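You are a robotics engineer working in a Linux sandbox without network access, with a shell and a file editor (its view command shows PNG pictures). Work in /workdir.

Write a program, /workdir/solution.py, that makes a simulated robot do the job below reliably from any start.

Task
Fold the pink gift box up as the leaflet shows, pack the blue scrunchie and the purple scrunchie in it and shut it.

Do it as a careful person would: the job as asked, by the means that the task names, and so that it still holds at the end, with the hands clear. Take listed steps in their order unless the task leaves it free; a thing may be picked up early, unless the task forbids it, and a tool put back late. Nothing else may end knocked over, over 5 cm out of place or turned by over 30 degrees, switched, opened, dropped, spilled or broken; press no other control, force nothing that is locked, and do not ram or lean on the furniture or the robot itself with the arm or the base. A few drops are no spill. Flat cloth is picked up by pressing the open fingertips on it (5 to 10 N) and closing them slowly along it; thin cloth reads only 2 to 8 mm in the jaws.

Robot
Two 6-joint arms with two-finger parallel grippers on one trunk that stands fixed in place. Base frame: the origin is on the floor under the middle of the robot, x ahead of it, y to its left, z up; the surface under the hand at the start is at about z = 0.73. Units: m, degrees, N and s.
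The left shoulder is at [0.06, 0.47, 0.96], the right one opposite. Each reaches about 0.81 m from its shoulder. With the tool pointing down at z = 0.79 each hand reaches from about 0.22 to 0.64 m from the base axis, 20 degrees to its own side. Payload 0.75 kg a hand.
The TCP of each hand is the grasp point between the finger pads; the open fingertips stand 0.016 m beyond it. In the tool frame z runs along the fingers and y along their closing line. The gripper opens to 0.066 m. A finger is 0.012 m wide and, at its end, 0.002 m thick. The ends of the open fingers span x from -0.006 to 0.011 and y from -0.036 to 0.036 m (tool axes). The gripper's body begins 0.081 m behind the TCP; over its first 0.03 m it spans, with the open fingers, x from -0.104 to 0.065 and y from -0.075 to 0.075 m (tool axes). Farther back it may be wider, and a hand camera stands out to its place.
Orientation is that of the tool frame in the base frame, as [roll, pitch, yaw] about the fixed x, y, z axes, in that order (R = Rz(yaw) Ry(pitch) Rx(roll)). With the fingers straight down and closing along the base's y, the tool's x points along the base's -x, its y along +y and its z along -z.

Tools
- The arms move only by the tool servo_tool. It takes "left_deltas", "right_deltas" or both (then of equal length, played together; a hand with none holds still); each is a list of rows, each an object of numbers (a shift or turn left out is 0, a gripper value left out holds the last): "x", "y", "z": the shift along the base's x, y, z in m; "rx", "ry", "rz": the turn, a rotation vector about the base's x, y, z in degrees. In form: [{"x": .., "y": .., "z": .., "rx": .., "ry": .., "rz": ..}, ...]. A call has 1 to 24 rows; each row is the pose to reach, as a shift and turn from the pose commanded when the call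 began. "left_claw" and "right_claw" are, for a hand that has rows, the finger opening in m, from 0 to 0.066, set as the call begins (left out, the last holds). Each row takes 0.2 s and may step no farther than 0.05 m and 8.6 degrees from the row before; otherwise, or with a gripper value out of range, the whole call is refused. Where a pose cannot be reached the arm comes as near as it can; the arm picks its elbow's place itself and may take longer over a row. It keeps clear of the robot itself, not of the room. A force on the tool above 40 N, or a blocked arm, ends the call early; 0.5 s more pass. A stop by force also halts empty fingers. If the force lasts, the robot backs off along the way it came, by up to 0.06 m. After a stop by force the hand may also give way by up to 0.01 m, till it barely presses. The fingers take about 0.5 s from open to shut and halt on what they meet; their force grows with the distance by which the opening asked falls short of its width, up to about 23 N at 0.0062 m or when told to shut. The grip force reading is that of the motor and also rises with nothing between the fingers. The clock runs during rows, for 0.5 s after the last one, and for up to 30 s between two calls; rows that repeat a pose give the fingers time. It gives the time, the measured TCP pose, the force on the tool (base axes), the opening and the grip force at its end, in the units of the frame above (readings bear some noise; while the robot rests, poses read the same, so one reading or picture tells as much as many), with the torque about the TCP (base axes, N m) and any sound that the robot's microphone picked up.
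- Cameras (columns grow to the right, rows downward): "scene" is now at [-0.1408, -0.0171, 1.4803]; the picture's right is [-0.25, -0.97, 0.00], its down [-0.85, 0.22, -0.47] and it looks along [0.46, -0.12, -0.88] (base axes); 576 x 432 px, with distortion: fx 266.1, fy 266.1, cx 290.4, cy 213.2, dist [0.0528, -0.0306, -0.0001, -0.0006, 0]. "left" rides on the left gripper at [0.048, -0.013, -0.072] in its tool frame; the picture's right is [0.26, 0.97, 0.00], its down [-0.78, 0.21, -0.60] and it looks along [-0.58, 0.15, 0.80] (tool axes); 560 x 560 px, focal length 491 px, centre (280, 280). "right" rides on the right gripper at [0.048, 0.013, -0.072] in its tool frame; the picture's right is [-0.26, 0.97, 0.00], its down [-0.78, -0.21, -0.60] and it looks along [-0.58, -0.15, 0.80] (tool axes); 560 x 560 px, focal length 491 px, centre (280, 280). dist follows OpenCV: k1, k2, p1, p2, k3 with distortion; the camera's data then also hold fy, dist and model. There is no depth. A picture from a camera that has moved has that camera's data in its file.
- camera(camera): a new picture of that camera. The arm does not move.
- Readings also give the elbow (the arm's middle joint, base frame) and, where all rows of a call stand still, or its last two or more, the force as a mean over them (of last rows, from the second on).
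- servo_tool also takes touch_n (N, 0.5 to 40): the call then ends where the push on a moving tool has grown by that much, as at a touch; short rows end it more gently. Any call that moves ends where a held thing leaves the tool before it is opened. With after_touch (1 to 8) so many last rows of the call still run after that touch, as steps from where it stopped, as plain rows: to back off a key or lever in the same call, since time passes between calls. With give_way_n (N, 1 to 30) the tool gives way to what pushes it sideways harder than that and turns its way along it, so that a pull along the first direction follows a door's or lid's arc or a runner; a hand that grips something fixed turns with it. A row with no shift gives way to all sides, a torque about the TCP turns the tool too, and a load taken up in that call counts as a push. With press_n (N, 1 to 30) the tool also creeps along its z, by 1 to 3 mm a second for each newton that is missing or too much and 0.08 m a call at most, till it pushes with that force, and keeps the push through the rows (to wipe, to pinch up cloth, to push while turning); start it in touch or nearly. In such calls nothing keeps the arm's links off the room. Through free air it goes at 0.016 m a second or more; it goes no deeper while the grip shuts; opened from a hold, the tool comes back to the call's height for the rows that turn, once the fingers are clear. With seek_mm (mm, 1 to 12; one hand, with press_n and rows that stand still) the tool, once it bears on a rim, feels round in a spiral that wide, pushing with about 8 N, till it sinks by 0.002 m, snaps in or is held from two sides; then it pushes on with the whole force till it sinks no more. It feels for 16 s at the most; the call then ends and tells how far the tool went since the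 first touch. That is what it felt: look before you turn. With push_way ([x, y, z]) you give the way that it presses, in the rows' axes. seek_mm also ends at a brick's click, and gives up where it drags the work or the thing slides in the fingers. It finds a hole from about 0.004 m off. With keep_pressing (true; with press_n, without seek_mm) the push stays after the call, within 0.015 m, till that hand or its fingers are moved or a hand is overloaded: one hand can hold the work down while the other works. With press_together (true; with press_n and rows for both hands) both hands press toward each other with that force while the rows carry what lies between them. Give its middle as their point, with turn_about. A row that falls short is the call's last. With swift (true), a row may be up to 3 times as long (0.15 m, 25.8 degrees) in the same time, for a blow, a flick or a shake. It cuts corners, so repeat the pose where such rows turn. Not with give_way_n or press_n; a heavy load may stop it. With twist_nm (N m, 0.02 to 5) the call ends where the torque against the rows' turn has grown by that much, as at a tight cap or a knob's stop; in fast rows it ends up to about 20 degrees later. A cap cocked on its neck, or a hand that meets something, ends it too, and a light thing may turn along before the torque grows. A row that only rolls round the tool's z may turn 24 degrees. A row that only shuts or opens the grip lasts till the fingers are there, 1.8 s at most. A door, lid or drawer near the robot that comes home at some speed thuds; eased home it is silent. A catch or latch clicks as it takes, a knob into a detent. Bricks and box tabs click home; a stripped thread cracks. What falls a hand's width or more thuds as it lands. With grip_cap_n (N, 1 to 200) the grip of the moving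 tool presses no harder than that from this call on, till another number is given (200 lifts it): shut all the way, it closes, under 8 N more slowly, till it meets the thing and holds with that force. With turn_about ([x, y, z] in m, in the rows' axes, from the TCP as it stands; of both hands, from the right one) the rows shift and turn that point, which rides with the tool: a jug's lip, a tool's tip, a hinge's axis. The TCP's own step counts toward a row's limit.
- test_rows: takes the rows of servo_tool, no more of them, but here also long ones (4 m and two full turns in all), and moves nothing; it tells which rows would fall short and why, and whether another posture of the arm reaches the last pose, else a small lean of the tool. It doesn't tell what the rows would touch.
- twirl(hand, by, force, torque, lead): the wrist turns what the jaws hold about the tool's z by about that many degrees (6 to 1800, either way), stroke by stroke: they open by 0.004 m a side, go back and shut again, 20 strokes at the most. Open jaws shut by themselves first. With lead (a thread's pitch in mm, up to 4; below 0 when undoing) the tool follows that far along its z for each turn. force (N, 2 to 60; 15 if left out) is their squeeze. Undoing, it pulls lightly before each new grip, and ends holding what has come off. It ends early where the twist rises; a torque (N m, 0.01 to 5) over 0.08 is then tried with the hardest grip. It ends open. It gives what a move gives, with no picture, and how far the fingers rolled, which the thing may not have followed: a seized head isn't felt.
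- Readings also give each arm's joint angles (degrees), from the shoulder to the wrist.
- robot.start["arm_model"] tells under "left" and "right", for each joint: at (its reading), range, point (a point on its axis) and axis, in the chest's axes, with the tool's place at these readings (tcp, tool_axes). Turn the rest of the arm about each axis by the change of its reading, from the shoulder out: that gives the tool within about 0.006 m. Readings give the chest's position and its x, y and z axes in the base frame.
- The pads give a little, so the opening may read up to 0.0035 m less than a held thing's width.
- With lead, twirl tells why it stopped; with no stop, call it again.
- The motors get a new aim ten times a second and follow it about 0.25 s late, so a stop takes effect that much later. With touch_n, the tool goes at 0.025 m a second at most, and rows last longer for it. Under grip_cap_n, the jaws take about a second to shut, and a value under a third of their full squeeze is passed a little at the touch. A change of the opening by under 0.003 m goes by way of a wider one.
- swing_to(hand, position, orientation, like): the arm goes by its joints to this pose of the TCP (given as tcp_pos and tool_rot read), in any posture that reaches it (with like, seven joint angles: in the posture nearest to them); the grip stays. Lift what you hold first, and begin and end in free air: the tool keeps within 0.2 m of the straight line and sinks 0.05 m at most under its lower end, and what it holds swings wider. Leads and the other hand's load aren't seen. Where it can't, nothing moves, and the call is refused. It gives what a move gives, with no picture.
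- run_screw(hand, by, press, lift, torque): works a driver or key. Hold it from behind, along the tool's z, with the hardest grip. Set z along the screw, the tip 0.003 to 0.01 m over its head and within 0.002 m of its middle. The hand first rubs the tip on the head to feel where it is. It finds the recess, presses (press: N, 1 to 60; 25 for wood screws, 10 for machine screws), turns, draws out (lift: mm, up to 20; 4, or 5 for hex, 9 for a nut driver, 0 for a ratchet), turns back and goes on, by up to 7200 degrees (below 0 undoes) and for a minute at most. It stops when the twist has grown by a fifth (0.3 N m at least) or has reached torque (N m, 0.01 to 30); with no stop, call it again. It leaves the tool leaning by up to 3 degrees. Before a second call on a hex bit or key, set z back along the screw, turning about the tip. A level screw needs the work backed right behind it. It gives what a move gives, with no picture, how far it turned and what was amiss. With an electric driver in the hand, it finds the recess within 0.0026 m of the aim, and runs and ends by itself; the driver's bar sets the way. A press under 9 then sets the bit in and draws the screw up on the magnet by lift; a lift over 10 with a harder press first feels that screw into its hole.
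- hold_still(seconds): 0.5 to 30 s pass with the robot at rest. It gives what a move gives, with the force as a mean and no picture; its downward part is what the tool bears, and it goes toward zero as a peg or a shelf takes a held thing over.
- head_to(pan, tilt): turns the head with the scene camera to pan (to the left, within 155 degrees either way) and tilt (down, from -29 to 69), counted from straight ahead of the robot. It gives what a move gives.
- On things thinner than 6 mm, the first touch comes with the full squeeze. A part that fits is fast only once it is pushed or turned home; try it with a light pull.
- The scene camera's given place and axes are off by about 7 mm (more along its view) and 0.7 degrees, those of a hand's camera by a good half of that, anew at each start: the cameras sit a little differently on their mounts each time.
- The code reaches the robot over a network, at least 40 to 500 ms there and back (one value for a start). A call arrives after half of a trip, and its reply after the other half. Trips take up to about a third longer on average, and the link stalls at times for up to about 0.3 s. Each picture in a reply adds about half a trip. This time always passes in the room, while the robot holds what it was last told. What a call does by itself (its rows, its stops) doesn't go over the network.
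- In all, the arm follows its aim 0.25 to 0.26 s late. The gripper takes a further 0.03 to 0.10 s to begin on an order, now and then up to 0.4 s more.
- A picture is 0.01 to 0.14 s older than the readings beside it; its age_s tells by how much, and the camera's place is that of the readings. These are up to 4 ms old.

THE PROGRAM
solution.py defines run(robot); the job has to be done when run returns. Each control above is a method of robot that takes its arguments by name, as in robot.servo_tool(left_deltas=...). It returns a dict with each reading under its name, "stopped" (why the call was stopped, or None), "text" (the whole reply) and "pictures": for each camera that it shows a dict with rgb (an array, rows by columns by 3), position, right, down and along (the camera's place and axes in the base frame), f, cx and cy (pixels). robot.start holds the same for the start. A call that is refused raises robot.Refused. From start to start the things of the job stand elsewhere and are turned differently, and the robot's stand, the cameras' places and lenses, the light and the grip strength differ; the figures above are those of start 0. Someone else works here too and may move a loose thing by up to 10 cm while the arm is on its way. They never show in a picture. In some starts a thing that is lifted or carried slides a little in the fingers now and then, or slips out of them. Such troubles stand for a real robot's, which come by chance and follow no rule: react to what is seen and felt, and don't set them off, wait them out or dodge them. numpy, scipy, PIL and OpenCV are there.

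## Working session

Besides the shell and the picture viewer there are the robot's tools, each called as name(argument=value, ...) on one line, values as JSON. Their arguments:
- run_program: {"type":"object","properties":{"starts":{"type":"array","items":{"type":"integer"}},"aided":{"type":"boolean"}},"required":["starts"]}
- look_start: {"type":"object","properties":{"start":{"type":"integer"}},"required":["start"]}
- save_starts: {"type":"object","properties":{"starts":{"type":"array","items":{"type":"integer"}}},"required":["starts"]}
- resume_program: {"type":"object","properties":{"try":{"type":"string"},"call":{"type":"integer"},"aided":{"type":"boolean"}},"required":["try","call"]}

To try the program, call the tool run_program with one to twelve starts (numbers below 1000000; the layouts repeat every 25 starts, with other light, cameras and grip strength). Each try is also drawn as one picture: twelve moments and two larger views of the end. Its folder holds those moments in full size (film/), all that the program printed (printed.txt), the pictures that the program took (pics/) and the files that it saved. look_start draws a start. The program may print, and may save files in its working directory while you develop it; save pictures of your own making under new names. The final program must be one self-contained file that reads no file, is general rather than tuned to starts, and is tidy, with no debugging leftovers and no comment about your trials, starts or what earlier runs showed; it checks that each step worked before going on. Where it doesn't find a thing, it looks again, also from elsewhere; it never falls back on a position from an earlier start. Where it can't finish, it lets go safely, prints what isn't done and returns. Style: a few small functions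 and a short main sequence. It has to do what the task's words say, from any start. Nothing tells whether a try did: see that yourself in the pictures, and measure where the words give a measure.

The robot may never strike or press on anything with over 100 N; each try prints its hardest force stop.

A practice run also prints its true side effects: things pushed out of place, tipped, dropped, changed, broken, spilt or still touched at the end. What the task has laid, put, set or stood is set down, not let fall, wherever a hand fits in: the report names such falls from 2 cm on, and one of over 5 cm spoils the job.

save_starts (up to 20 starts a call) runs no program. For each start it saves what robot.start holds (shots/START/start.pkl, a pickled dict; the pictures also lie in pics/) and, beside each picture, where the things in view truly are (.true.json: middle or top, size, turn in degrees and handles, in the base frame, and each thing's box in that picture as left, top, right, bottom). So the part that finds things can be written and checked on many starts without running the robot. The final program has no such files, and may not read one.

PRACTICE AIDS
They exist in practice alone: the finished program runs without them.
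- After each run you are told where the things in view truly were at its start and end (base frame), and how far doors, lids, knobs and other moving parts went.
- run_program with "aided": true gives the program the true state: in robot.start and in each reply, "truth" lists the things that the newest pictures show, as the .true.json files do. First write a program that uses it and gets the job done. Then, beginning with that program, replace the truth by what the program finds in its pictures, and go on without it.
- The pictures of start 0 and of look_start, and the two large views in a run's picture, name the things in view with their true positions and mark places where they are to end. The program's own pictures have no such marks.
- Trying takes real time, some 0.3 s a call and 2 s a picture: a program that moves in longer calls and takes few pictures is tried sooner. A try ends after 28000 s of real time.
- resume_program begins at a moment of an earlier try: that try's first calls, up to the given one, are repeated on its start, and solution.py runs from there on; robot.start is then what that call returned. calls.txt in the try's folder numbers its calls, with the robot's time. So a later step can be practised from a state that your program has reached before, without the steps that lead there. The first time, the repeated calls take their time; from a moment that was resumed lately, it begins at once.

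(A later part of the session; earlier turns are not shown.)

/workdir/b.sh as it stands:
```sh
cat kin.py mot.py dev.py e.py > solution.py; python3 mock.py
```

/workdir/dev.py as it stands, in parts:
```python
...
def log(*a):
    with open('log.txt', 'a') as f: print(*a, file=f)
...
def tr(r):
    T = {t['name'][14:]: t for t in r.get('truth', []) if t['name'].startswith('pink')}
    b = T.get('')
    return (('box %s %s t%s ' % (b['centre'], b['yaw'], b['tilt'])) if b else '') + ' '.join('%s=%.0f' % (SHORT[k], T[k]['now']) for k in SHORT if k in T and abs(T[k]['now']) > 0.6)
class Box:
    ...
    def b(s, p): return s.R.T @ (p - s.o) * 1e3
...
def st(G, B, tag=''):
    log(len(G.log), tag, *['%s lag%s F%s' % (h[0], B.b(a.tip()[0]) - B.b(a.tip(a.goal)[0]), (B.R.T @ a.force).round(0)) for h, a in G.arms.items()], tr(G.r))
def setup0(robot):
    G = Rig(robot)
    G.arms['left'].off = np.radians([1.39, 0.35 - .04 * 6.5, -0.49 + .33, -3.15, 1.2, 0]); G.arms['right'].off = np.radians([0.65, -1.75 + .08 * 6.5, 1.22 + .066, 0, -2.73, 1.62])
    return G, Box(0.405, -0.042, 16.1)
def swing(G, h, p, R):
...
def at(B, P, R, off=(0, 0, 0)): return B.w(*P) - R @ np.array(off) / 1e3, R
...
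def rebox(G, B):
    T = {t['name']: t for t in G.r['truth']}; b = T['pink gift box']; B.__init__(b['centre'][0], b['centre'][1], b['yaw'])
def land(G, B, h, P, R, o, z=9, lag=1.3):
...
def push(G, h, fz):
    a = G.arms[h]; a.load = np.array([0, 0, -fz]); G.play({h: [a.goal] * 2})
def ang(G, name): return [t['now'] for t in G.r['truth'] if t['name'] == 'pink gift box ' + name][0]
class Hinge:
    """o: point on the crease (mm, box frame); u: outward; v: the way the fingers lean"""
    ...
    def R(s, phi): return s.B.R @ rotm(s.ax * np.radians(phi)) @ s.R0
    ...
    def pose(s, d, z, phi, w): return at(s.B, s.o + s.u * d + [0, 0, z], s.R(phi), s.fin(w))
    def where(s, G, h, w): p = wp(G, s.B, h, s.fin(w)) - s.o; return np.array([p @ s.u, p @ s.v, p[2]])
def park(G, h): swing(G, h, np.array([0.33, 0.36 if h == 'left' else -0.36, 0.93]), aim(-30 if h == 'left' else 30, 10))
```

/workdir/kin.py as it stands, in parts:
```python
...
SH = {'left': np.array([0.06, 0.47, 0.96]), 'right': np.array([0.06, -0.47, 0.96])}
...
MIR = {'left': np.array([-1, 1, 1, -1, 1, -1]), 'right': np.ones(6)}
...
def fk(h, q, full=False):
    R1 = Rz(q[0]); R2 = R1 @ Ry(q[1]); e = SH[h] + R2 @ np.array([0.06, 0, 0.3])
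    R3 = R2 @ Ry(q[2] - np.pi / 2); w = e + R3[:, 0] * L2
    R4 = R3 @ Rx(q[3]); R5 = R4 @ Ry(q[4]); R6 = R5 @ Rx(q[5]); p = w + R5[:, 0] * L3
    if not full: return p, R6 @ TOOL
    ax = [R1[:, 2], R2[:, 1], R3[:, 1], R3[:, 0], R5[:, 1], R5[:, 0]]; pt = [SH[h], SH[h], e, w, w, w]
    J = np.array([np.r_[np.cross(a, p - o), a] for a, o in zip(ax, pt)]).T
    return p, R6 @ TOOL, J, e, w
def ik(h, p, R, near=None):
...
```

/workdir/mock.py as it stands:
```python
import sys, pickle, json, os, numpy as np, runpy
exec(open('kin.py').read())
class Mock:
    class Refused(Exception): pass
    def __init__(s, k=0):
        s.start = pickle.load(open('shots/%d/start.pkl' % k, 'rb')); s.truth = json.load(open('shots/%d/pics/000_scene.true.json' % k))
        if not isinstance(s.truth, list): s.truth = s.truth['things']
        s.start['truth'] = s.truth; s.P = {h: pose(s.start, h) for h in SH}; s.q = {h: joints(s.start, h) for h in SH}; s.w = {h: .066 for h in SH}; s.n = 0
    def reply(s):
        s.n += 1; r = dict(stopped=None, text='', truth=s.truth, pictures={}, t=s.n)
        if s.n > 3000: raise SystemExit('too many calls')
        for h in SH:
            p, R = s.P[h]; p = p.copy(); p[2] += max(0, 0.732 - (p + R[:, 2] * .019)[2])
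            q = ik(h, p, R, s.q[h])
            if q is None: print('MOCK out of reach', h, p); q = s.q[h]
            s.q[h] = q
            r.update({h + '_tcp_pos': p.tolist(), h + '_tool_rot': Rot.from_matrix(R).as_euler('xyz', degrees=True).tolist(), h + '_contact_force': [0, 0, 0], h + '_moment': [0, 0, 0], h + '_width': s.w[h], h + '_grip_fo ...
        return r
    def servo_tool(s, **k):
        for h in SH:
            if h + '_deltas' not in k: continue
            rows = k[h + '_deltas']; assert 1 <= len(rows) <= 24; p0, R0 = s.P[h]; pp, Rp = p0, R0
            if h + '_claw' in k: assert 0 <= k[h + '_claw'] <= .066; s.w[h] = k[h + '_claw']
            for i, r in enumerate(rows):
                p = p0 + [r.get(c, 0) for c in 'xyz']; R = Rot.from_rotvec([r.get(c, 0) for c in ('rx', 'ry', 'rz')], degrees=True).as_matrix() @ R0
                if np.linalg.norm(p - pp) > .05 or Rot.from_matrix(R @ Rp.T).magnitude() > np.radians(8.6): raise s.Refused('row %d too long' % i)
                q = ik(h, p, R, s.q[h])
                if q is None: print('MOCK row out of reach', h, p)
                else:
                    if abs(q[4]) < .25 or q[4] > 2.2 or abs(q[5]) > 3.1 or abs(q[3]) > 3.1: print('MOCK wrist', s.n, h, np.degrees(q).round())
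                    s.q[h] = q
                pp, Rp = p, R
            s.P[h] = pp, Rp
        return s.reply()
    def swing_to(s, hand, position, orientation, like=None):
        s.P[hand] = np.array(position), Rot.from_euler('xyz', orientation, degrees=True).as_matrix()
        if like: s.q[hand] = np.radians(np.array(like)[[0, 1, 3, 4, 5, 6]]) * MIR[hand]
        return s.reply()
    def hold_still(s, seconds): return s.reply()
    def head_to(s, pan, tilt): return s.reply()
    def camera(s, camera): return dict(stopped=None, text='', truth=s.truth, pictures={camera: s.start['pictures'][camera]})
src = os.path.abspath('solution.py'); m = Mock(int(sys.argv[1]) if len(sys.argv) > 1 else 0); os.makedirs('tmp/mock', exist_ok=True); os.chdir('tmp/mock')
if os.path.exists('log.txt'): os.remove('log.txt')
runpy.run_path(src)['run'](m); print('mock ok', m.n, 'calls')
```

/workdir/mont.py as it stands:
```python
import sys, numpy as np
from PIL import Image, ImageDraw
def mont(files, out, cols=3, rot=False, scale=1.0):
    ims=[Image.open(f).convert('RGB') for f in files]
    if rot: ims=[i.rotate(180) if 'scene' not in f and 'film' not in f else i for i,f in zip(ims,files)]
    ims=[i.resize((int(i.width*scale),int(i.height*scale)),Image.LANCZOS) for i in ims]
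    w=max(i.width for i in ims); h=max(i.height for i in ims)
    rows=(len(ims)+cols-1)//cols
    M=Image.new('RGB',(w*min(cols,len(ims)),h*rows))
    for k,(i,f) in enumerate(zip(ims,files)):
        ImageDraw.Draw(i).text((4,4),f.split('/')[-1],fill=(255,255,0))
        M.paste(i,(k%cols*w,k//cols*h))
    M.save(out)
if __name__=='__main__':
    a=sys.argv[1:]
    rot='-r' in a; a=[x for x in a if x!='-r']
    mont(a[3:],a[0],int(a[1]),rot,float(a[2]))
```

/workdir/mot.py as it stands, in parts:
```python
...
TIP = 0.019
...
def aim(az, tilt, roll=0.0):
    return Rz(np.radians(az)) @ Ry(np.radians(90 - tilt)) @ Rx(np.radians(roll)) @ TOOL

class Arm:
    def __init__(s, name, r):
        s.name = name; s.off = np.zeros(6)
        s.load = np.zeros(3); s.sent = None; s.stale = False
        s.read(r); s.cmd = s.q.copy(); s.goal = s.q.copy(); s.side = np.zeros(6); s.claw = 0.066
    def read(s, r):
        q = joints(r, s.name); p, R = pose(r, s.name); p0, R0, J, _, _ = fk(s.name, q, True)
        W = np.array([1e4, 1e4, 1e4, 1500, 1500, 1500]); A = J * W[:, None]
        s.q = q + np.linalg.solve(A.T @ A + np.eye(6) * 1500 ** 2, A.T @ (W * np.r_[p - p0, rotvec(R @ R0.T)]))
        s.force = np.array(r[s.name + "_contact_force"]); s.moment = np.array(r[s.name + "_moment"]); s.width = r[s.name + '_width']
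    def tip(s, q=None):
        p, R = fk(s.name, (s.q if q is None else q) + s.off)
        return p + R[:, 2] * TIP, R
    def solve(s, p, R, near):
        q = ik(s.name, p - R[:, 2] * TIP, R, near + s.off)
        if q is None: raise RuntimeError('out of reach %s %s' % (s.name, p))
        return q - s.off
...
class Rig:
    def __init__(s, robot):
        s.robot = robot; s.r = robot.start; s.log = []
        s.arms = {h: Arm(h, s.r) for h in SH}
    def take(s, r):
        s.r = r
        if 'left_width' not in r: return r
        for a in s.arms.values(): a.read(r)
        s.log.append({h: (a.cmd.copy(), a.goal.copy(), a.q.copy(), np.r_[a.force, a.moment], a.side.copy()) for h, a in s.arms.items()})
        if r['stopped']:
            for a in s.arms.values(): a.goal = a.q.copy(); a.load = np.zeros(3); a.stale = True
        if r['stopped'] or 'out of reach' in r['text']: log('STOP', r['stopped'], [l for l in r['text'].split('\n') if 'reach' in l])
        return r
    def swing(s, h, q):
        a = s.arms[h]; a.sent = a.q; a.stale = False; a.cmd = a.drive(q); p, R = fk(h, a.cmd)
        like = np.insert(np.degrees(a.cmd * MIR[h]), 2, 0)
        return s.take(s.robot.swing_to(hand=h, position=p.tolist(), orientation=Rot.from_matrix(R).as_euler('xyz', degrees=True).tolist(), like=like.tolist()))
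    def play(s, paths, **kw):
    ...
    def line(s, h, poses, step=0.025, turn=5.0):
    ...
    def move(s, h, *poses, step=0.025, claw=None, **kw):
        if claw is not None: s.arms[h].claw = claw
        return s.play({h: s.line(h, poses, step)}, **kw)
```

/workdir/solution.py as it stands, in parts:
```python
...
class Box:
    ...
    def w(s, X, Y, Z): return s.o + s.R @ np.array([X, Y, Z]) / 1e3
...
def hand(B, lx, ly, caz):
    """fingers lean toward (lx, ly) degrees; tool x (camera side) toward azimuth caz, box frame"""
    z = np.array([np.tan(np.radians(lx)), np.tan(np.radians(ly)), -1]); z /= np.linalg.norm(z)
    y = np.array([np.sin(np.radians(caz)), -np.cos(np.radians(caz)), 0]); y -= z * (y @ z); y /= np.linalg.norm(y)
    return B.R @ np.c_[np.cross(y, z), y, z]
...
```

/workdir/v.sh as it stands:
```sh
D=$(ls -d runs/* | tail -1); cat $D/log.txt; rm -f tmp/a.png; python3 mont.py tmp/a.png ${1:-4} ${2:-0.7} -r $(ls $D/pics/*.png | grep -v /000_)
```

```bash
cd /workdir && sed -i -E 's/l lag\[[^]]*\] F\[[^]]*\] //' $(ls -d runs/* | tail -1)/log.txt; sh v.sh 4 0.6
```

```text
landed 2.8205110208779915 cmd 1.5 [ -5.3 -10.3  12.5]
 crimp 20 28.0/w59.4/g9/F19/[-14.7   1.2   6.5]
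 crimp 38 46.6/w51.5/g7/F22/[-9.6  3.   8.7]
 held 41.7/w46.1/g9/F19/[-6.1  4.2  8.6]
18 after r lag[0.1 1.1 0.7] F[ 9.  5. -3.] box [0.42, -0.036, 0.732] 16.0 t0 Ls=20
19 wait r lag[-0.6  0.7  1.6] F[ 4.  4. -3.] box [0.42, -0.036, 0.732] 16.0 t0 Ls=20
 shut 20.2/w56.0/g9/F20/[-12.1  -1.8   5.6]
 crimp2 10 33.9/w54.6/g9/F21/[-12.3  -0.6   6.1]
 crimp2 20 46.7/w52.8/g9/F20/[-12.7   0.2   6.9]
 crimp2 28 56.4/w50.4/g9/F24/[-12.7   1.3   7.7]
 crimp2 34 63.4/w48.6/g8/F22/[-12.8   2.2   8.2]
 crimp2 40 67.1/w46.7/g9/F22/[-12.1   2.8   8.7]
 crimp2 40 66.9/w46.6/g9/F22/[-12.    2.9   8.7]
 cap 10 66.6/w46.3/g8/F24/[-11.7   3.1   8.7]
 cap 15 60.4/w41.8/g14/F24/[-9.1  3.5  9.1]
 cap 23 60.6/w41.1/g21/F24/[-9.1  3.7  9.6]
33 after r lag[-1.2 -0.2  1.4] F[ 9.  7. -4.] box [0.438, -0.029, 0.732] 16.0 t0 Ls=35
34 wait r lag[-2.2  0.2  3. ] F[ 5.  4. -3.] box [0.438, -0.029, 0.732] 16.0 t0 Ls=35
 shut 60.1/w33.4/g8/F16/[-7.1 -3.8  5.6]
 crimp2 10 98.1/w14.5/g8/F20/[-6.8 -2.2  6.2]
 crimp2 20 112.3/w12.7/g9/F24/[-14.3   2.6   6.9]
 crimp2 28 131.7/w10.0/g9/F22/[-15.6   3.9   7.8]
```

View /workdir/tmp/a.png

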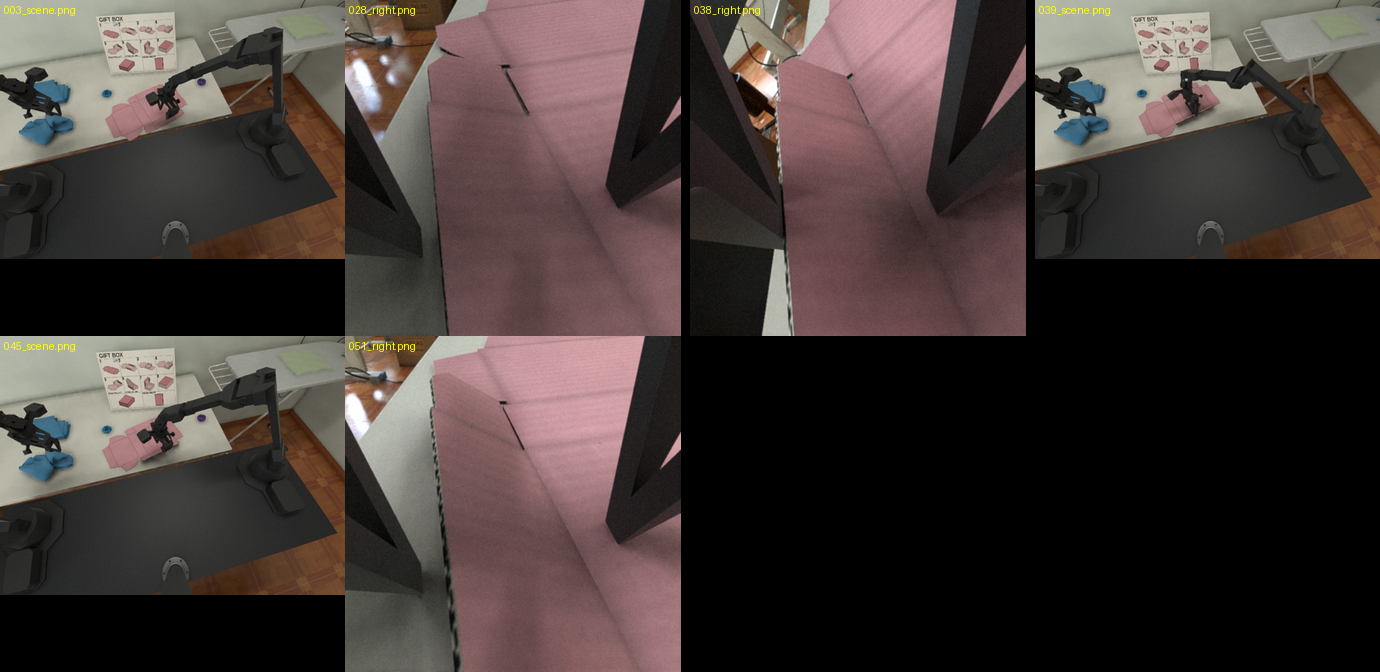

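```bash
cd /workdir && python3 - <<'E'
s=open('mot.py').read()
s=s.replace("s.stale = False\n        s.read","s.stale = False; s.bias = np.zeros(3)\n        s.read")
s=s.replace("return p + R[:, 2] * TIP, R","return p + R[:, 2] * TIP + s.bias, R").replace("p - R[:, 2] * TIP, R, near","p - s.bias - R[:, 2] * TIP, R, near")
s=s.replace("(s.name, p))","(s.name, p * 1e3))")
open('mot.py','w').write(s)
s=open('dev.py').read()
s=s.replace("    return G, Box(0.405","    G.arms['left'].bias[2] = .0052; G.arms['right'].bias[2] = -.0027\n    return G, Box(0.405")
i=s.index("def st("); j=s.index("def setup0")
s=s[:i]+'''def st(G, B, tag='', hs=()):
    log(G.calls(), tag, *['%s lag%s F%s' % (h[0], B.b(a.tip()[0]) - B.b(a.tip(a.goal)[0]), (B.R.T @ a.force).round(0)) for h, a in G.arms.items() if h[0] in hs], tr(G.r))
def pic(G, *cams):
    for c in cams: G.take(G.robot.camera(camera=c))
'''+s[j:]
s=s.replace("    T = {t['name']: t for t in G.r['truth']}; b = T['pink gift box']; B.__init__(b['centre'][0], b['centre'][1], b['yaw'])","""    T = {t['name']: t for t in G.r['truth']}; b = T['pink gift box']; yaw = b['yaw']
    if 'pink gift box left side' in T and 'pink gift box right side' in T:
        d = np.subtract(T['pink gift box right side']['pivot'], T['pink gift box left side']['pivot']); yaw = np.degrees(np.arctan2(d[1], d[0]))
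    B.__init__(b['centre'][0], b['centre'][1], yaw)""")
open('dev.py','w').write(s)
s=open('mot.py').read()
s=s.replace("    def take(s, r):\n        s.r = r\n","    def calls(s): return s.n\n    def take(s, r):\n        s.r = r; s.n += 1\n").replace("s.r = robot.start; s.log = []","s.r = robot.start; s.log = []; s.n = 0")
open('mot.py','w').write(s)
E
cat > ops.py <<'E'
def state(G, h, H, name):
    a = G.arms[h]; return '%.1f/w%.1f/g%.0f/F%.0f/%s' % (ang(G, name), a.width * 1e3, G.r[h + '_grip_force'], a.force[2], H.where(G, h, a.width * 1e3))
def both(G, moves, **kw):
    P = {h: G.line(h, m) for h, m in moves.items()}; n = max(map(len, P.values()))
    for h in P:
        Q = np.array([G.arms[h].goal] + P[h]); t = np.linspace(0, len(Q) - 1, n + 1)[1:]
        P[h] = list(np.array([np.interp(t, np.arange(len(Q)), Q[:, j]) for j in range(6)]).T)
    return G.play(P, **kw)
def drag(G, B, x, y, yaw):
    spots = {'left': (-20, 170), 'right': (-20, -90)}; Rs = {'left': aim(-45, 15), 'right': aim(45, 15)}; o = (7.5, 0, 0)
    for h in spots:
        G.arms[h].claw = 0; swing(G, h, *at(B, (*spots[h], 50), Rs[h], o))
    both(G, {h: [at(B, (*spots[h], 10), Rs[h], o)] for h in spots}); both(G, {h: [at(B, (*spots[h], 3), Rs[h], o)] for h in spots})
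    for h in spots: G.arms[h].load = np.array([0, 0, -8.])
    G.play({h: [G.arms[h].goal] for h in spots}); st(G, B, 'pressed', 'lr')
    Bs = [Box(*(np.array([*B.o[:2], B.yaw]) * (1 - t) + np.array([x, y, yaw]) * t)) for t in np.linspace(0, 1, 9)[1:]]
    both(G, {h: [at(b, (*spots[h], 3), Rs[h], o) for b in Bs] for h in spots}); B.__init__(x, y, yaw); st(G, B, 'dragged', 'lr')
    for h in spots: G.arms[h].load = np.zeros(3)
    both(G, {h: [at(B, (*spots[h], z), Rs[h], o) for z in (3, 10, 80)] for h in spots}); pic(G, 'scene'); st(G, B, 'off'); rebox(G, B)
def turn(G, h, H, d, phi, w, **kw):
    return G.play({h: G.line(h, [H.pose(d, 3 + 0.06 * max(phi, 0), phi, w)], turn=4)}, **kw)
def fold(G, B, h, H, L, name, tops, cap=10, P=16):
    a = G.arms[h]; w0 = min(66, L + 20); a.claw = w0 / 1e3; p0 = -np.degrees(3 / w0); d = L + 3 - w0
    G.move(h, H.pose(d, 70, p0, w0), H.pose(d, 10, p0, w0), grip_cap_n=200); G.move(h, H.pose(d, 3, p0, w0)); push(G, h, 6); log(' down', state(G, h, H, name))
    for k in range(4):
        a.claw = 0; a.load = np.array([0, 0, -P]); turn(G, h, H, d, p0, w0 - 4, grip_cap_n=cap); G.play({h: [a.goal] * 2}); log(' shut', state(G, h, H, name))
        for phi in (15, 30, 42):
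            if a.width < 0.03: break
            turn(G, h, H, d, phi, a.width * 1e3 - 2); log(' crimp', phi, state(G, h, H, name))
        if a.width < 0.03: break
        a.claw = w0 / 1e3; turn(G, h, H, d, phi, w0, grip_cap_n=200); turn(G, h, H, d, p0, w0); log(' back', state(G, h, H, name))
    for top in tops:
        a.load = np.zeros(3); a.claw = 0; G.move(h, H.pose(-3, 6, 10, 0), grip_cap_n=200); log(' pinch', state(G, h, H, name))
        G.play({h: G.line(h, [H.pose(-4.5 * np.sin(np.radians(top)), 1.5 + 4.5 * np.cos(np.radians(top)), top, 0)], turn=4)}); st(G, B, ' top %d %s' % (top, state(G, h, H, name)), h[0])
        G.play({h: G.line(h, [H.pose(0, 6, top - 35, 0)], turn=4)})
        a.claw = 0.04; G.move(h, H.pose(0, 8, 0, 0)); st(G, B, 'free')
    G.move(h, H.pose(0, 75, 0, 0)); pic(G, 'scene'); st(G, B, 'up'); rebox(G, B)
E
cat > e.py <<'E'
def run(robot):
    G, B = setup0(robot); drag(G, B, 0.38, -0.02, 0); park(G, 'left'); h = 'right'
    H = Hinge(B, (-86.5, -10), (-1, 0), (0, 1), 20); swing(G, h, *H.pose(0, 70, 0, 0))
    fold(G, B, h, H, 49, 'left side', (10, 20, 30, 40))
    H = Hinge(B, (86.5, -10), (1, 0), (0, 1), 15)
    fold(G, B, h, H, 49, 'right side', (35,))
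    G.take(robot.hold_still(seconds=20)); st(G, B, 'wait')
E
echo 'cat kin.py mot.py dev.py ops.py e.py > solution.py; python3 mock.py' > b.sh; sh b.sh
```

```text
MOCK wrist 16 right [ 54.  31. 111.  30.  14. -84.]
MOCK wrist 16 right [ 55.  31. 114.  30.   8. -85.]
MOCK wrist 16 right [ 56.  31. 116.  15.   2. -70.]
MOCK wrist 17 right [ 54.  32. 112.  30.  10. -85.]Traceback (most recent call last):
  File "/workdir/mock.py", line 44, in <module>
    runpy.run_path(src)['run'](m); print('mock ok', m.n, 'calls')
    ~~~~~~~~~~~~~~~~~~~~~~~~~~^^^
  File "/workdir/solution.py", line 236, in run
    fold(G, B, h, H, 49, 'right side', (35,))
    ~~~~^^^^^^^^^^^^^^^^^^^^^^^^^^^^^^^^^^^^^
  File "/workdir/solution.py", line 217, in fold
    G.move(h, H.pose(d, 70, p0, w0), H.pose(d, 10, p0, w0), grip_cap_n=200); G.move(h, H.pose(d, 3, p0, w0)); push(G, h, 6); log(' down', state(G, h, H, name))
    ~~~~~~^^^^^^^^^^^^^^^^^^^^^^^^^^^^^^^^^^^^^^^^^^^^^^^^^^^^^^^^^^^^^^^^^
  File "/workdir/solution.py", line 129, in move
    return s.play({h: s.line(h, poses, step)}, **kw)
                      ~~~~~~^^^^^^^^^^^^^^^^
  File "/workdir/solution.py", line 119, in line
    q = a.solve(p0 + (p - p0) * t, rotm(v * t) @ R0, q); out.append(q)
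  File "/workdir/solution.py", line 64, in solve
    if q is None: raise RuntimeError('out of reach %s %s' % (s.name, p * 1e3))
                  ^^^^^^^^^^^^^^^^^^^^^^^^^^^^^^^^^^^^^^^^^^^^^^^^^^^^^^^^^^^^
RuntimeError: out of reach right [507.2 -15.6 800.4]
```

run_program(starts=[0], aided=true)

```text
start 0: the program ran to its end; ended at 108 s after 60 calls; force stops 0; side effects: none; picture: runs/019_start0/film.png
truly, at the start (base frame, m): pink gift box middle [0.405, -0.042, 0.731], turned 16.0 degrees; blue scrunchie middle [0.563, 0.213, 0.739], turned -127.0 degrees; pink gift box inside top [0.404, -0.041, 0.733], turned 16.0 degrees; purple scrunchie middle [0.506, -0.358, 0.739], turned -65.0 degrees; pink gift box lid middle [0.357, 0.123, 0.731], turned to -0.0 degrees (shut 90.0, open 0.0); pink gift box lid flap middle [0.336, 0.199, 0.731], turned to 0.0 degrees (shut 90.0, open 0.0); pink gift box left lid wing middle [0.26, 0.098, 0.731], turned to 0.0 degrees (shut 90.0, open 0.0); pink gift box back wall middle [0.38, 0.043, 0.731], turned to -0.0 degrees (shut 90.0, open 0.0); pink gift box inner wall middle [0.445, -0.181, 0.731], turned to -0.0 degrees (shut 90.0, open 0.0); pink gift box right lid wing middle [0.453, 0.154, 0.731], turned to 0.0 degrees (shut 90.0, open 0.0); pink gift box wall top middle [0.437, -0.154, 0.731], turned to -0.0 degrees (shut 90.0, open 0.0); pink gift box left back ear middle [0.274, 0.012, 0.731], turned to 0.0 degrees (shut 90.0, open 0.0); pink gift box left front ear middle [0.323, -0.159, 0.731], turned to -0.0 degrees (shut 90.0, open 0.0); pink gift box front wall middle [0.429, -0.128, 0.731], turned to -0.0 degrees (shut 90.0, open 0.0); pink gift box right back ear middle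 [0.487, 0.073, 0.731], turned to 0.0 degrees (shut 90.0, open 0.0); pink gift box left side middle [0.298, -0.073, 0.731], turned to -0.0 degrees (shut 90.0, open 0.0)
truly, at the end (base frame, m): pink gift box middle [0.36, -0.02, 0.732], turned 3.0 degrees; blue scrunchie middle [0.563, 0.213, 0.739], turned -127.0 degrees; pink gift box inside top [0.36, -0.018, 0.733], turned 3.0 degrees; purple scrunchie middle [0.506, -0.358, 0.739], turned -65.0 degrees; pink gift box right side middle [0.471, -0.015, 0.732], turned to -0.0 degrees (shut 90.0, open 0.0); pink gift box right front ear middle [0.475, -0.105, 0.732], turned to 0.3 degrees (shut 90.0, open 0.0); pink gift box right back ear middle [0.466, 0.073, 0.732], turned to 0.5 degrees (shut 90.0, open 0.0); pink gift box front wall middle [0.364, -0.109, 0.732], turned to 0.2 degrees (shut 90.0, open 0.0); pink gift box back wall middle [0.356, 0.069, 0.732], turned to 0.0 degrees (shut 90.0, open 0.0); pink gift box wall top middle [0.365, -0.136, 0.732], turned to 0.1 degrees (shut 90.0, open 0.0); pink gift box inner wall middle [0.366, -0.164, 0.732], turned to -0.0 degrees (shut 90.0, open 0.0); pink gift box right lid wing middle [0.451, 0.16, 0.732], turned to 0.4 degrees (shut 90.0, open 0.0); pink gift box left side middle [0.264, -0.024, 0.754], turned to 67.0 degrees (shut 90.0, open 0.0); pink gift box lid middle [0.352, 0.152, 0.732], turned to -0.0 degrees (shut 90.0, open 0.0); pink gift box left front ear middle [0.268, -0.114, 0.754], turned to 0.0 degrees (shut 90.0, open 0.0); pink gift box left back ear middle [0.26, 0.064, 0.754], turned to 0.0 degrees (shut 90.0, open 0.0)
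truly, parts that move: pink gift box lid turns from 90 (shut) to 0 (open) degrees: -0 at the start, -0.3 to -0 on the way, -0 at the end; pink gift box lid flap turns from 90 (shut) to 0 (open) degrees: 0 at the start, 0 to 0.1 on the way, 0.1 at the end; pink gift box left lid wing turns from 90 (shut) to 0 (open) degrees: 0 at the start, 0 to 0.2 on the way, 0.2 at the end; pink gift box back wall turns from 90 (shut) to 0 (open) degrees: -0 at the start, -0.5 to 0.6 on the way, 0 at the end; pink gift box inner wall turns from 90 (shut) to 0 (open) degrees: -0 at the start, -0 to -0 on the way, -0 at the end; pink gift box right lid wing turns from 90 (shut) to 0 (open) degrees: 0 at the start, 0 to 0.4 on the way, 0.4 at the end; pink gift box wall top turns from 90 (shut) to 0 (open) degrees: -0 at the start, -0 to 0.1 on the way, 0.1 at the end; pink gift box left back ear turns from 90 (shut) to 0 (open) degrees: 0 at the start, 0 to 0.1 on the way, 0 at the end
```

```bash
cd /workdir && sh v.sh 3 0.8
```

```text
5 pressed l lag[-1.2  0.7 -0.2] F[ 3. -4. 15.] r lag[-2.6 -1.8 -0.2] F[-3. -2. 12.] box [0.405, -0.042, 0.731] 16.0 t0 
6 dragged l lag[-2.6 -0.3  0.4] F[ 4. -7.  1.] r lag[ 2.5 -3.6 -0.3] F[ 9.  6. -0.] box [0.39, -0.024, 0.732] 6.0 t0 
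8 off box [0.39, -0.023, 0.732] 5.0 t0 
 down 0.0/w65.7/g0/F16/[-12.8  -1.6   3.1]
 shut 0.1/w60.6/g9/F29/[-8.2 -1.   2.9]
 crimp 15 20.9/w57.4/g8/F23/[-9.   1.9  3.6]
 crimp 30 39.7/w55.2/g8/F22/[-8.7  3.3  5.1]
 crimp 42 46.6/w47.0/g3/F20/[-4.4  4.2  6.6]
 back 21.4/w65.9/g0/F8/[-11.7   0.2   3.1]
 shut 20.8/w42.9/g9/F15/[-5.5 -0.2  2.7]
 crimp 15 39.1/w42.5/g8/F22/[-6.8  3.2  3.6]
 crimp 30 54.4/w41.9/g8/F21/[-7.6  4.3  5.2]
 crimp 42 67.0/w41.3/g9/F23/[-8.4  5.   6.5]
 back 31.1/w65.5/g0/F6/[-15.5  -1.6   3.2]
 shut 38.9/w41.2/g5/F12/[-7.3 -1.2  2.8]
 crimp 15 90.3/w13.2/g3/F13/[-3.9 -0.3  4.1]
 pinch 98.2/w2.1/g23/F-5/[-2.2  1.5  5.8]
32  top 10 98.0/w2.0/g23/F-5/[-1.2  1.2  6.2] r lag[-0.5  1.2  0.5] F[ 9.  8. -5.] box [0.389, -0.024, 0.733] 4.0 t1 Ls=98
34 free box [0.396, -0.024, 0.732] 5.0 t0 Ls=52
 pinch 98.6/w2.0/g23/F9/[-4.8  3.1 11. ]
36  top 20 108.0/w2.0/g23/F7/[-6.1  3.8 11.1] r lag[3.7 3.8 5.8] F[-6. -7.  7.] box [0.391, -0.024, 0.731] 4.0 t0 Ls=108
38 free box [0.393, -0.023, 0.731] 4.0 t0 Ls=57
 pinch 98.8/w2.0/g23/F7/[-3.6  2.8  9.5]
40  top 30 118.4/w2.0/g23/F6/[-4.8  3.2  9.3] r lag[1.7 3.1 4.5] F[-8. -7.  6.] box [0.389, -0.023, 0.732] 5.0 t0 Ls=118
42 free box [0.389, -0.022, 0.732] 5.0 t0 Ls=62
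 pinch 99.5/w2.0/g23/F6/[-4.2  2.6  9.2]
44  top 40 128.3/w2.0/g23/F7/[-6.5  4.1  9.1] r lag[2.9 4.  4.9] F[-9. -7.  7.] box [0.39, -0.021, 0.731] 4.0 t0 Ls=128
46 free box [0.39, -0.019, 0.732] 5.0 t0 Ls=68
48 up box [0.39, -0.019, 0.732] 5.0 t0 Ls=68
STOP None ['right hand out of reach, approached as far as the arm can: row 11 (row 11: joint 2 at its end (1 is at the shoulder); short by 0.02 m and 0.0 degrees)']
 down 0.5/w66.0/g0/F3/[-21.5  -6.7  11.1]
 shut -0.1/w23.2/g2/F9/[  2.  -11.    5.2]
 pinch -0.0/w0.0/g18/F-4/[-5.2 -1.5 27.6]
55  top 35 -0.0/w0.0/g18/F-6/[-3.2 -1.8 25.8] r lag[-0.6 -1.8 20.6] F[ 8.  9. -6.] box [0.36, -0.02, 0.732] 3.0 t0 Ls=67
57 free box [0.36, -0.02, 0.732] 3.0 t0 Ls=67
59 up box [0.36, -0.02, 0.732] 3.0 t0 Ls=67
60 wait box [0.36, -0.02, 0.732] 3.0 t0 Ls=67
```

View /workdir/tmp/a.png

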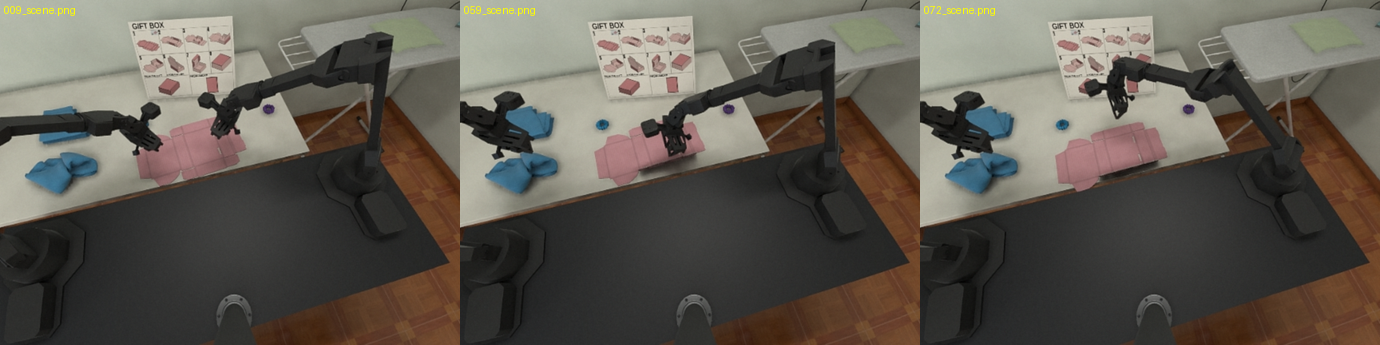

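```bash
cd /workdir && python3 - <<'E'
import pickle
s=pickle.load(open('shots/0/start.pkl','rb'))
for h in('left','right'):
    m=s['arm_model'][h]
    J=m['joints'] if isinstance(m,dict) and 'joints' in m else m
    print(h,[(j['at'],j['range']) for j in J] if isinstance(J,list) else J)
E
python3 - <<'E'
from PIL import Image
a=Image.open('/workdir/runs/015_start0/pics/075_scene.png'); b=Image.open('/workdir/runs/010_start0/pics/039_scene.png'); c=Image.open('/workdir/runs/019_start0/pics/009_scene.png')
M=Image.new('RGB',(1500,480))
M.paste(a.crop((60,50,210,194)).resize((500,480),Image.LANCZOS),(0,0)); M.paste(b.crop((190,90,340,234)).resize((500,480),Image.LANCZOS),(500,0)); M.paste(c.crop((140,90,320,262)).resize((500,480),Image.LANCZOS),(1000,0)); M.save('/workdir/tmp/b.png')
E
```

```text
left {'at': [51.55, 15.15, 0.0, 80.2, -0.04, 85.53, 51.42], 'range': [[-175.0, 175.0], [-104.0, 70.0], [0.0, 0.0], [2.0, 178.0], [-175.0, 175.0], [-105.0, 126.0], [-175.0, 175.0]], 'point': [[0.06, 0.47, -0.048], [0.06, 0.47, 0.0], [0.06, 0.47, 0.0], [0.1445, 0.3636, 0.274], [0.2683, 0.2076, 0.2553], [0.3302, 0.1296, 0.246], [0.3293, 0.1309, 0.1413]], 'axis': [[0.0, 0.0, -1.0], [0.7832, 0.6218, 0.0], [0.0, 0.0, 0.0], [0.7832, 0.6218, 0.0], [-0.6191, 0.7798, 0.0934], [0.7832, 0.6217, 0.0006], [0.0091, -0.0125, 0.9999]], 'slides': [False, False, False, False, False, False, False], 'tcp': [0.3285, 0.1321, 0.0463], 'tool_axes': [[-1.0, 0.0015, 0.0084], [0.0016, 0.9999, 0.0125], [-0.0083, 0.0125, -0.9999]]}
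right {'at': [31.23, 9.57, 0.0, 85.37, -0.04, 85.78, 31.11], 'range': [[-175.0, 175.0], [-104.0, 70.0], [0.0, 0.0], [2.0, 178.0], [-175.0, 175.0], [-105.0, 126.0], [-175.0, 175.0]], 'point': [[0.06, -0.47, -0.0481], [0.06, -0.47, 0.0], [0.06, -0.47, 0.0], [0.1529, -0.4137, 0.2859], [0.3233, -0.3104, 0.2687], [0.4085, -0.2587, 0.26], [0.4074, -0.2595, 0.1553]], 'axis': [[0.0, 0.0, 1.0], [-0.5185, 0.8551, 0.0], [0.0, 0.0, 0.0], [-0.5185, 0.8551, 0.0], [0.8519, 0.5165, -0.0862], [-0.5185, 0.8551, -0.0007], [-0.0104, -0.0072, -0.9999]], 'slides': [False, False, False, False, False, False, False], 'tcp': [0.4064, -0.2602, 0.0603], 'tool_axes': [[-1.0, -0.0013, 0.0097], [-0.0014, 1.0, -0.0072], [-0.0096, -0.0072, -0.9999]]}
```

View /workdir/tmp/b.png

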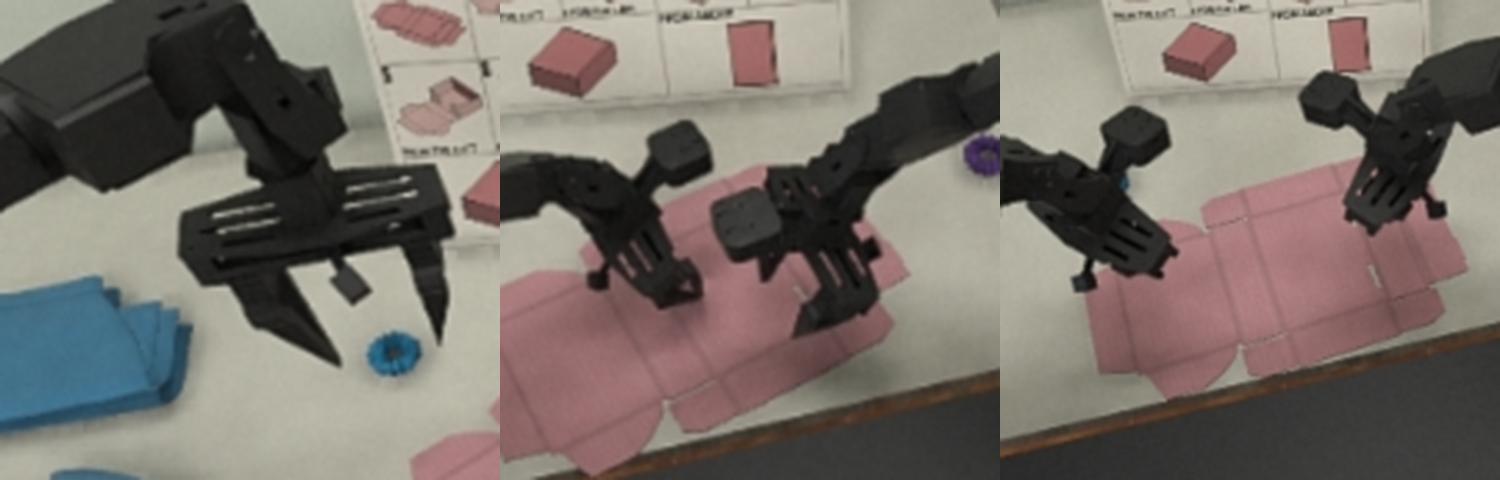

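```bash
cd /workdir && cat > body.py <<'E'
from scipy.spatial import cKDTree
def _box(x0,x1,y0,y1,z0,z1,st=7):
    g=np.array(np.meshgrid(*[np.linspace(a,b,int(abs(b-a)/st)+2) for a,b in((x0,x1),(y0,y1),(z0,z1))],indexing='ij')); m=np.ones(g.shape[1:],bool); m[1:-1,1:-1,1:-1]=False
    return g[:,m].T
PARTS={'rail':_box(-22,22,-75,75,-95,-130),'cube':_box(30,65,-22,22,-85,-110),'block':_box(-104,-55,-23,23,-100,-146),'stalk':_box(-60,-20,-15,15,-125,-160),'motor':_box(-25,25,-30,30,-130,-230)}
def fingers(w):
    P=[]
    for z in np.arange(0,96,4.):
        x0=-2.5-min(z,75)*.13; x1=7.5+min(z,64)*.43; t=2+z*.2
        for s in(-1,1): P+=[(x,s*(w/2+y),-z) for x in np.linspace(x0,x1,5) for y in(0,t)]
    return np.array(P)
def cloud(h,q,w):
    p,R,J,e,wr=fk(h,q,True); p=p+R[:,2]*.019
    C={k:p+v@R.T/1e3 for k,v in PARTS.items()}; C['finger']=p+fingers(w*1e3)@R.T/1e3
    d=(e-wr)/np.linalg.norm(e-wr); u=np.cross(d,[0,0,1]); u/=np.linalg.norm(u); v=np.cross(d,u)
    C['fore']=np.array([wr+d*t+.03*(u*np.cos(a)+v*np.sin(a)) for t in np.arange(-.02,.3,.012) for a in np.arange(0,6.28,.4)])
    return C
def clear(q,w):
    C={h:cloud(h,q[h],w[h]) for h in q}; out=[]
    names=list(C['left']); T=cKDTree(np.vstack(list(C['left'].values()))); lab=np.concatenate([[k]*len(v) for k,v in C['left'].items()])
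    for k,v in C['right'].items():
        d,i=T.query(v,distance_upper_bound=.03); j=d.argmin()
        if np.isfinite(d[j]): out.append((d[j]*1e3,'R %s - L %s'%(k,lab[i[j]])))
    for h in C:
        for k,v in C[h].items():
            if k!='finger': out.append(((v[:,2].min()-.733)*1e3,h+' '+k+' table'))
            out.append((np.hypot(np.maximum(v[:,0]-.175,0),np.maximum(v[:,2]-.835,0)).min()*1e3,h+' '+k+' plate'))
    return min(out)
E
python3 - <<'E'
s=open('/workdir/mock.py').read()
s=s.replace("exec(open('kin.py').read())","exec(open('kin.py').read()); exec(open('body.py').read())")
i=s.index("    def servo_tool"); j=s.index("    def swing_to")
s=s[:i]+'''    def servo_tool(s, **k):
        hs = [h for h in SH if h + '_deltas' in k]; P0 = dict(s.P); msg = {}; worst = (99, '')
        assert len({len(k[h + '_deltas']) for h in hs}) == 1 and 1 <= len(k[hs[0] + '_deltas']) <= 24
        for h in hs:
            if h + '_claw' in k: assert 0 <= k[h + '_claw'] <= .066; s.w[h] = k[h + '_claw']
        for i in range(len(k[hs[0] + '_deltas'])):
            for h in hs:
                r = k[h + '_deltas'][i]; p0, R0 = P0[h]; pp, Rp = s.P[h]
                p = p0 + [r.get(c, 0) for c in 'xyz']; R = Rot.from_rotvec([r.get(c, 0) for c in ('rx', 'ry', 'rz')], degrees=True).as_matrix() @ R0
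                if np.linalg.norm(p - pp) > .05 or Rot.from_matrix(R @ Rp.T).magnitude() > np.radians(8.6): raise s.Refused('row %d too long' % i)
                q = ik(h, p, R, s.q[h])
                if q is None: msg[h] = 'out of reach %s' % p
                else:
                    d = np.degrees(q)
                    if abs(d[4]) < 17 or d[4] > 122 or d[4] < -102 or abs(d[5]) > 170 or abs(d[3]) > 170 or d[1] > 67 or d[2] < 25: msg[h] = 'joints %s' % d.round()
                    s.q[h] = q
                s.P[h] = p, R
            if CLEAR: worst = min(worst, clear(s.q, s.w))
        if worst[0] < 12: msg['c'] = '%.0f mm %s' % worst
        if msg: print('MOCK', s.where(), msg)
        return s.reply()
    def where(s):
        import traceback
        return '>'.join('%s:%d' % (f.name, f.lineno) for f in traceback.extract_stack() if f.filename.endswith('solution.py') and f.name not in ('play', 'move'))
'''+s[j:]
s=s.replace("class Mock:","CLEAR = True\nclass Mock:")
s=s.replace("        if like: s.q[hand] = np.radians(np.array(like)[[0, 1, 3, 4, 5, 6]]) * MIR[hand]\n","""        q1 = np.radians(np.array(like)[[0, 1, 3, 4, 5, 6]]) * MIR[hand]; q0 = s.q[hand]; worst = (99, '')
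        for t in np.linspace(0, 1, 8): s.q[hand] = q0 + (q1 - q0) * t; worst = min(worst, clear(s.q, s.w))
        if worst[0] < 12: print('MOCK swing', s.where(), worst)
""")
s=s.replace("s.w[h], h + '_grip_force'","s.w[h] if s.w[h] or not s.capped else .055, h + '_grip_force'").replace("s.n = 0\n","s.n = 0; s.capped = False\n").replace("        for h in hs:\n            if h + '_claw' in k","        if 'grip_cap_n' in k: s.capped = k['grip_cap_n'] < 100\n        for h in hs:\n            if h + '_claw' in k")
s=s.replace("runpy.run_path(src)['run'](m)","ns = runpy.run_path(src); ns['run'].__globals__['rebox'] = lambda G, B: None; ns['run'](m)")
open('/workdir/mock.py','w').write(s)
s=open('/workdir/ops.py').read()
s=s[:s.index("def fold(")]
s=s.replace("def drag(G, B, x, y, yaw):\n","def drag(G, B, x, y, yaw, first=True):\n").replace("        G.arms[h].claw = 0; swing(","        G.arms[h].claw = 0\n        if first: swing(").replace("(3, 10, 80)","(3, 10, 40)").replace("np.linspace(0, 1, 9)","np.linspace(0, 1, 5)")
s+='''
def crimp(G, B, h, H, L, name, tops=(15, 30, 40), cap=9, P=18):
    a = G.arms[h]; w0 = min(66, L + 20); a.claw = w0 / 1e3; p0 = -np.degrees(3 / w0); d = L + 3 - w0
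    G.move(h, H.pose(d, 70, p0, w0), H.pose(d, 10, p0, w0), grip_cap_n=200); G.move(h, H.pose(d, 3, p0, w0)); push(G, h, 6); log(' down', state(G, h, H, name))
    a.claw = 0; a.load = np.array([0, 0, -P]); turn(G, h, H, d, p0, w0 - 4, grip_cap_n=cap); G.play({h: [a.goal] * 2}); log(' shut', state(G, h, H, name))
    for phi in tops: turn(G, h, H, d, phi, a.width * 1e3 - 2); log(' crimp', phi, state(G, h, H, name))
    a.claw = w0 / 1e3; turn(G, h, H, d, phi, w0, grip_cap_n=200); turn(G, h, H, d, 5, w0); a.load = np.zeros(3)
    G.move(h, H.pose(d, 5, 5, w0), H.pose(d, 15, 0, w0), H.pose(d, 70, 0, w0)); pic(G, h); st(G, B, 'crimped'); rebox(G, B)
def hold(G, B, h, P, R, w, force=15):
    a = G.arms[h]; o = (7.5, 0, 0); a.claw = w / 1e3
    G.move(h, at(B, (*P, 70), R, o), at(B, (*P, 10), R, o)); G.move(h, at(B, (*P, 3), R, o)); push(G, h, force); st(G, B, 'hold', h[0])
def unhold(G, B, h, dz=0.07):
    a = G.arms[h]; a.load = np.zeros(3); p, R = a.tip(a.goal); G.move(h, (p, R), (p + [0, 0, 0.008], R), (p + [0, 0, dz], R))
def sweep(G, B, h, H, L, name, th0, ends, w=40):
    a = G.arms[h]; a.claw = w / 1e3; sn = lambda t: np.sin(np.radians(t)); cs = lambda t: np.cos(np.radians(t))
    def P(t, bite=0):
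        if t <= 90: return H.pose(L * cs(t) + 1.5 * sn(t) - bite, max(2.5, 1.5 + L * sn(t) - 15), -8, -w)
        r = L - 15 + (t - 90) * 0.05; return H.pose(r * cs(t) + 1.5 * sn(t), 1.5 + r * sn(t) - 1.5 * cs(t), -8, -w)
    p, R = P(th0, -8); G.move(h, (p + [0, 0, 0.07], R), (p, R))
    for ts in (np.arange(th0, 50, 8), (60, 70, 80, 90), (100, 110, 120, 130, 140), (150, 160)):
        G.move(h, *[P(t, 3 if t < 50 else 0) for t in ts]); st(G, B, ' sweep %d' % ts[-1], h[0])
    for t in ends:
        G.move(h, P(t)); st(G, B, ' end %d' % t, 'lr'); pic(G, 'left')
        G.move(h, *[P(x) for x in (150, 135, 120, 105, 90)], P(90, -10)); st(G, B, ' rest')
        if t != ends[-1]: G.move(h, *[P(x) for x in (90, 105, 120, 135, 150)])
    p, R = P(90, -10); G.move(h, (p + [0, 0, 0.04], R)); pic(G, 'scene')
'''
open('/workdir/ops.py','w').write(s)
E
cat > e.py <<'E'
def run(robot):
    G, B = setup0(robot); drag(G, B, 0.38, -0.02, 0); drag(G, B, 0.38, -0.02, 0, False); park(G, 'left'); h = 'right'
    H = Hinge(B, (-86.5, -20), (-1, 0), (0, 1), 20); swing(G, h, *H.pose(0, 70, 0, 0))
    crimp(G, B, h, H, 49, 'left side')
    crimp(G, B, h, Hinge(B, (86.5, -20), (1, 0), (0, 1), 10), 49, 'right side')
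    R = hand(B, 0, -40, 90); swing(G, 'left', *at(B, (0, 80, 70), R)); hold(G, B, 'left', (0, 40), R, 40)
    sweep(G, B, h, Hinge(B, (86.5, -30), (1, 0), (0, 1), 20), 49, 'right side', 18, (160, 170, 180))
    sweep(G, B, h, Hinge(B, (-86.5, -30), (-1, 0), (0, 1), 20), 49, 'left side', 18, (175,))
    G.take(robot.hold_still(seconds=20)); st(G, B, 'wait')
E
sh b.sh
```

```text
MOCK run:246>crimp:219 {'right': 'joints [ 42.  67.  36.  10.  75. -52.]'}
MOCK run:246>crimp:219 {'right': 'joints [ 42.  68.  36.  10.  74. -52.]'}
MOCK run:246>crimp:219>push:181 {'right': 'joints [ 42.  69.  36.  10.  74. -52.]'}Traceback (most recent call last):
  File "/workdir/mock.py", line 56, in <module>
    ns = runpy.run_path(src); ns['run'].__globals__['rebox'] = lambda G, B: None; ns['run'](m); print('mock ok', m.n, 'calls')
                                                                                  ~~~~~~~~~^^^
  File "/workdir/solution.py", line 246, in run
    crimp(G, B, h, Hinge(B, (86.5, -20), (1, 0), (0, 1), 10), 49, 'right side')
    ~~~~~^^^^^^^^^^^^^^^^^^^^^^^^^^^^^^^^^^^^^^^^^^^^^^^^^^^^^^^^^^^^^^^^^^^^^^
  File "/workdir/solution.py", line 219, in crimp
    G.move(h, H.pose(d, 70, p0, w0), H.pose(d, 10, p0, w0), grip_cap_n=200); G.move(h, H.pose(d, 3, p0, w0)); push(G, h, 6); log(' down', state(G, h, H, name))
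                                                                                                                                          ~~~~~^^^^^^^^^^^^^^^
  File "/workdir/solution.py", line 195, in state
    a = G.arms[h]; return '%.1f/w%.1f/g%.0f/F%.0f/%s' % (ang(G, name), a.width * 1e3, G.r[h + '_grip_force'], a.force[2], H.where(G, h, a.width * 1e3))
                                                         ~~~^^^^^^^^^
  File "/workdir/solution.py", line 182, in ang
    def ang(G, name): return [t['now'] for t in G.r['truth'] if t['name'] == 'pink gift box ' + name][0]
                             ~~~~~~~~~~~~~~~~~~~~~~~~~~~~~~~~~~~~~~~~~~~~~~~~~~~~~~~~~~~~~~~~~~~~~~~~^^^
IndexError: list index out of range
```

```bash
cd /workdir && sed -i "s/^def ang(G, name): .*/def ang(G, name): return ([t['now'] for t in G.r['truth'] if t['name'] == 'pink gift box ' + name] + [np.nan])[0]/" dev.py && sed -i 's/0.38, -0.02, 0/0.37, -0.04, 0/g; s/(1, 0), (0, 1), 10), 49, .right side.)/(1, 0), (0, 1), 12), 49, "right side", (15, 28, 38))/' e.py && sh b.sh
```

```text
MOCK run:245>crimp:219 {'c': '11 mm right rail plate'}
MOCK run:245>crimp:219 {'c': '12 mm right rail plate'}
MOCK run:245>crimp:219>push:181 {'c': '9 mm right rail plate'}
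MOCK run:245>crimp:220>turn:215 {'c': '9 mm right rail plate'}
MOCK run:245>crimp:220 {'c': '9 mm right rail plate'}
MOCK run:247>hold:226>push:181 {'c': '5 mm left cube table'}
MOCK run:249>sweep:234 {'right': 'joints [ 64.  30. 115.   8.  15. -36.]', 'c': '0 mm right rail plate'}
MOCK run:249>sweep:236 {'right': 'joints [ 62.  31. 113.  10.  17. -39.]', 'c': '1 mm right rail plate'}
MOCK run:249>sweep:236 {'c': '2 mm R block - L block'}
MOCK run:249>sweep:236 {'c': '1 mm R block - L block'}
MOCK run:249>sweep:238 {'c': '2 mm R block - L block'}
MOCK run:249>sweep:239 {'c': '2 mm R block - L block'}
mock ok 63 calls
```

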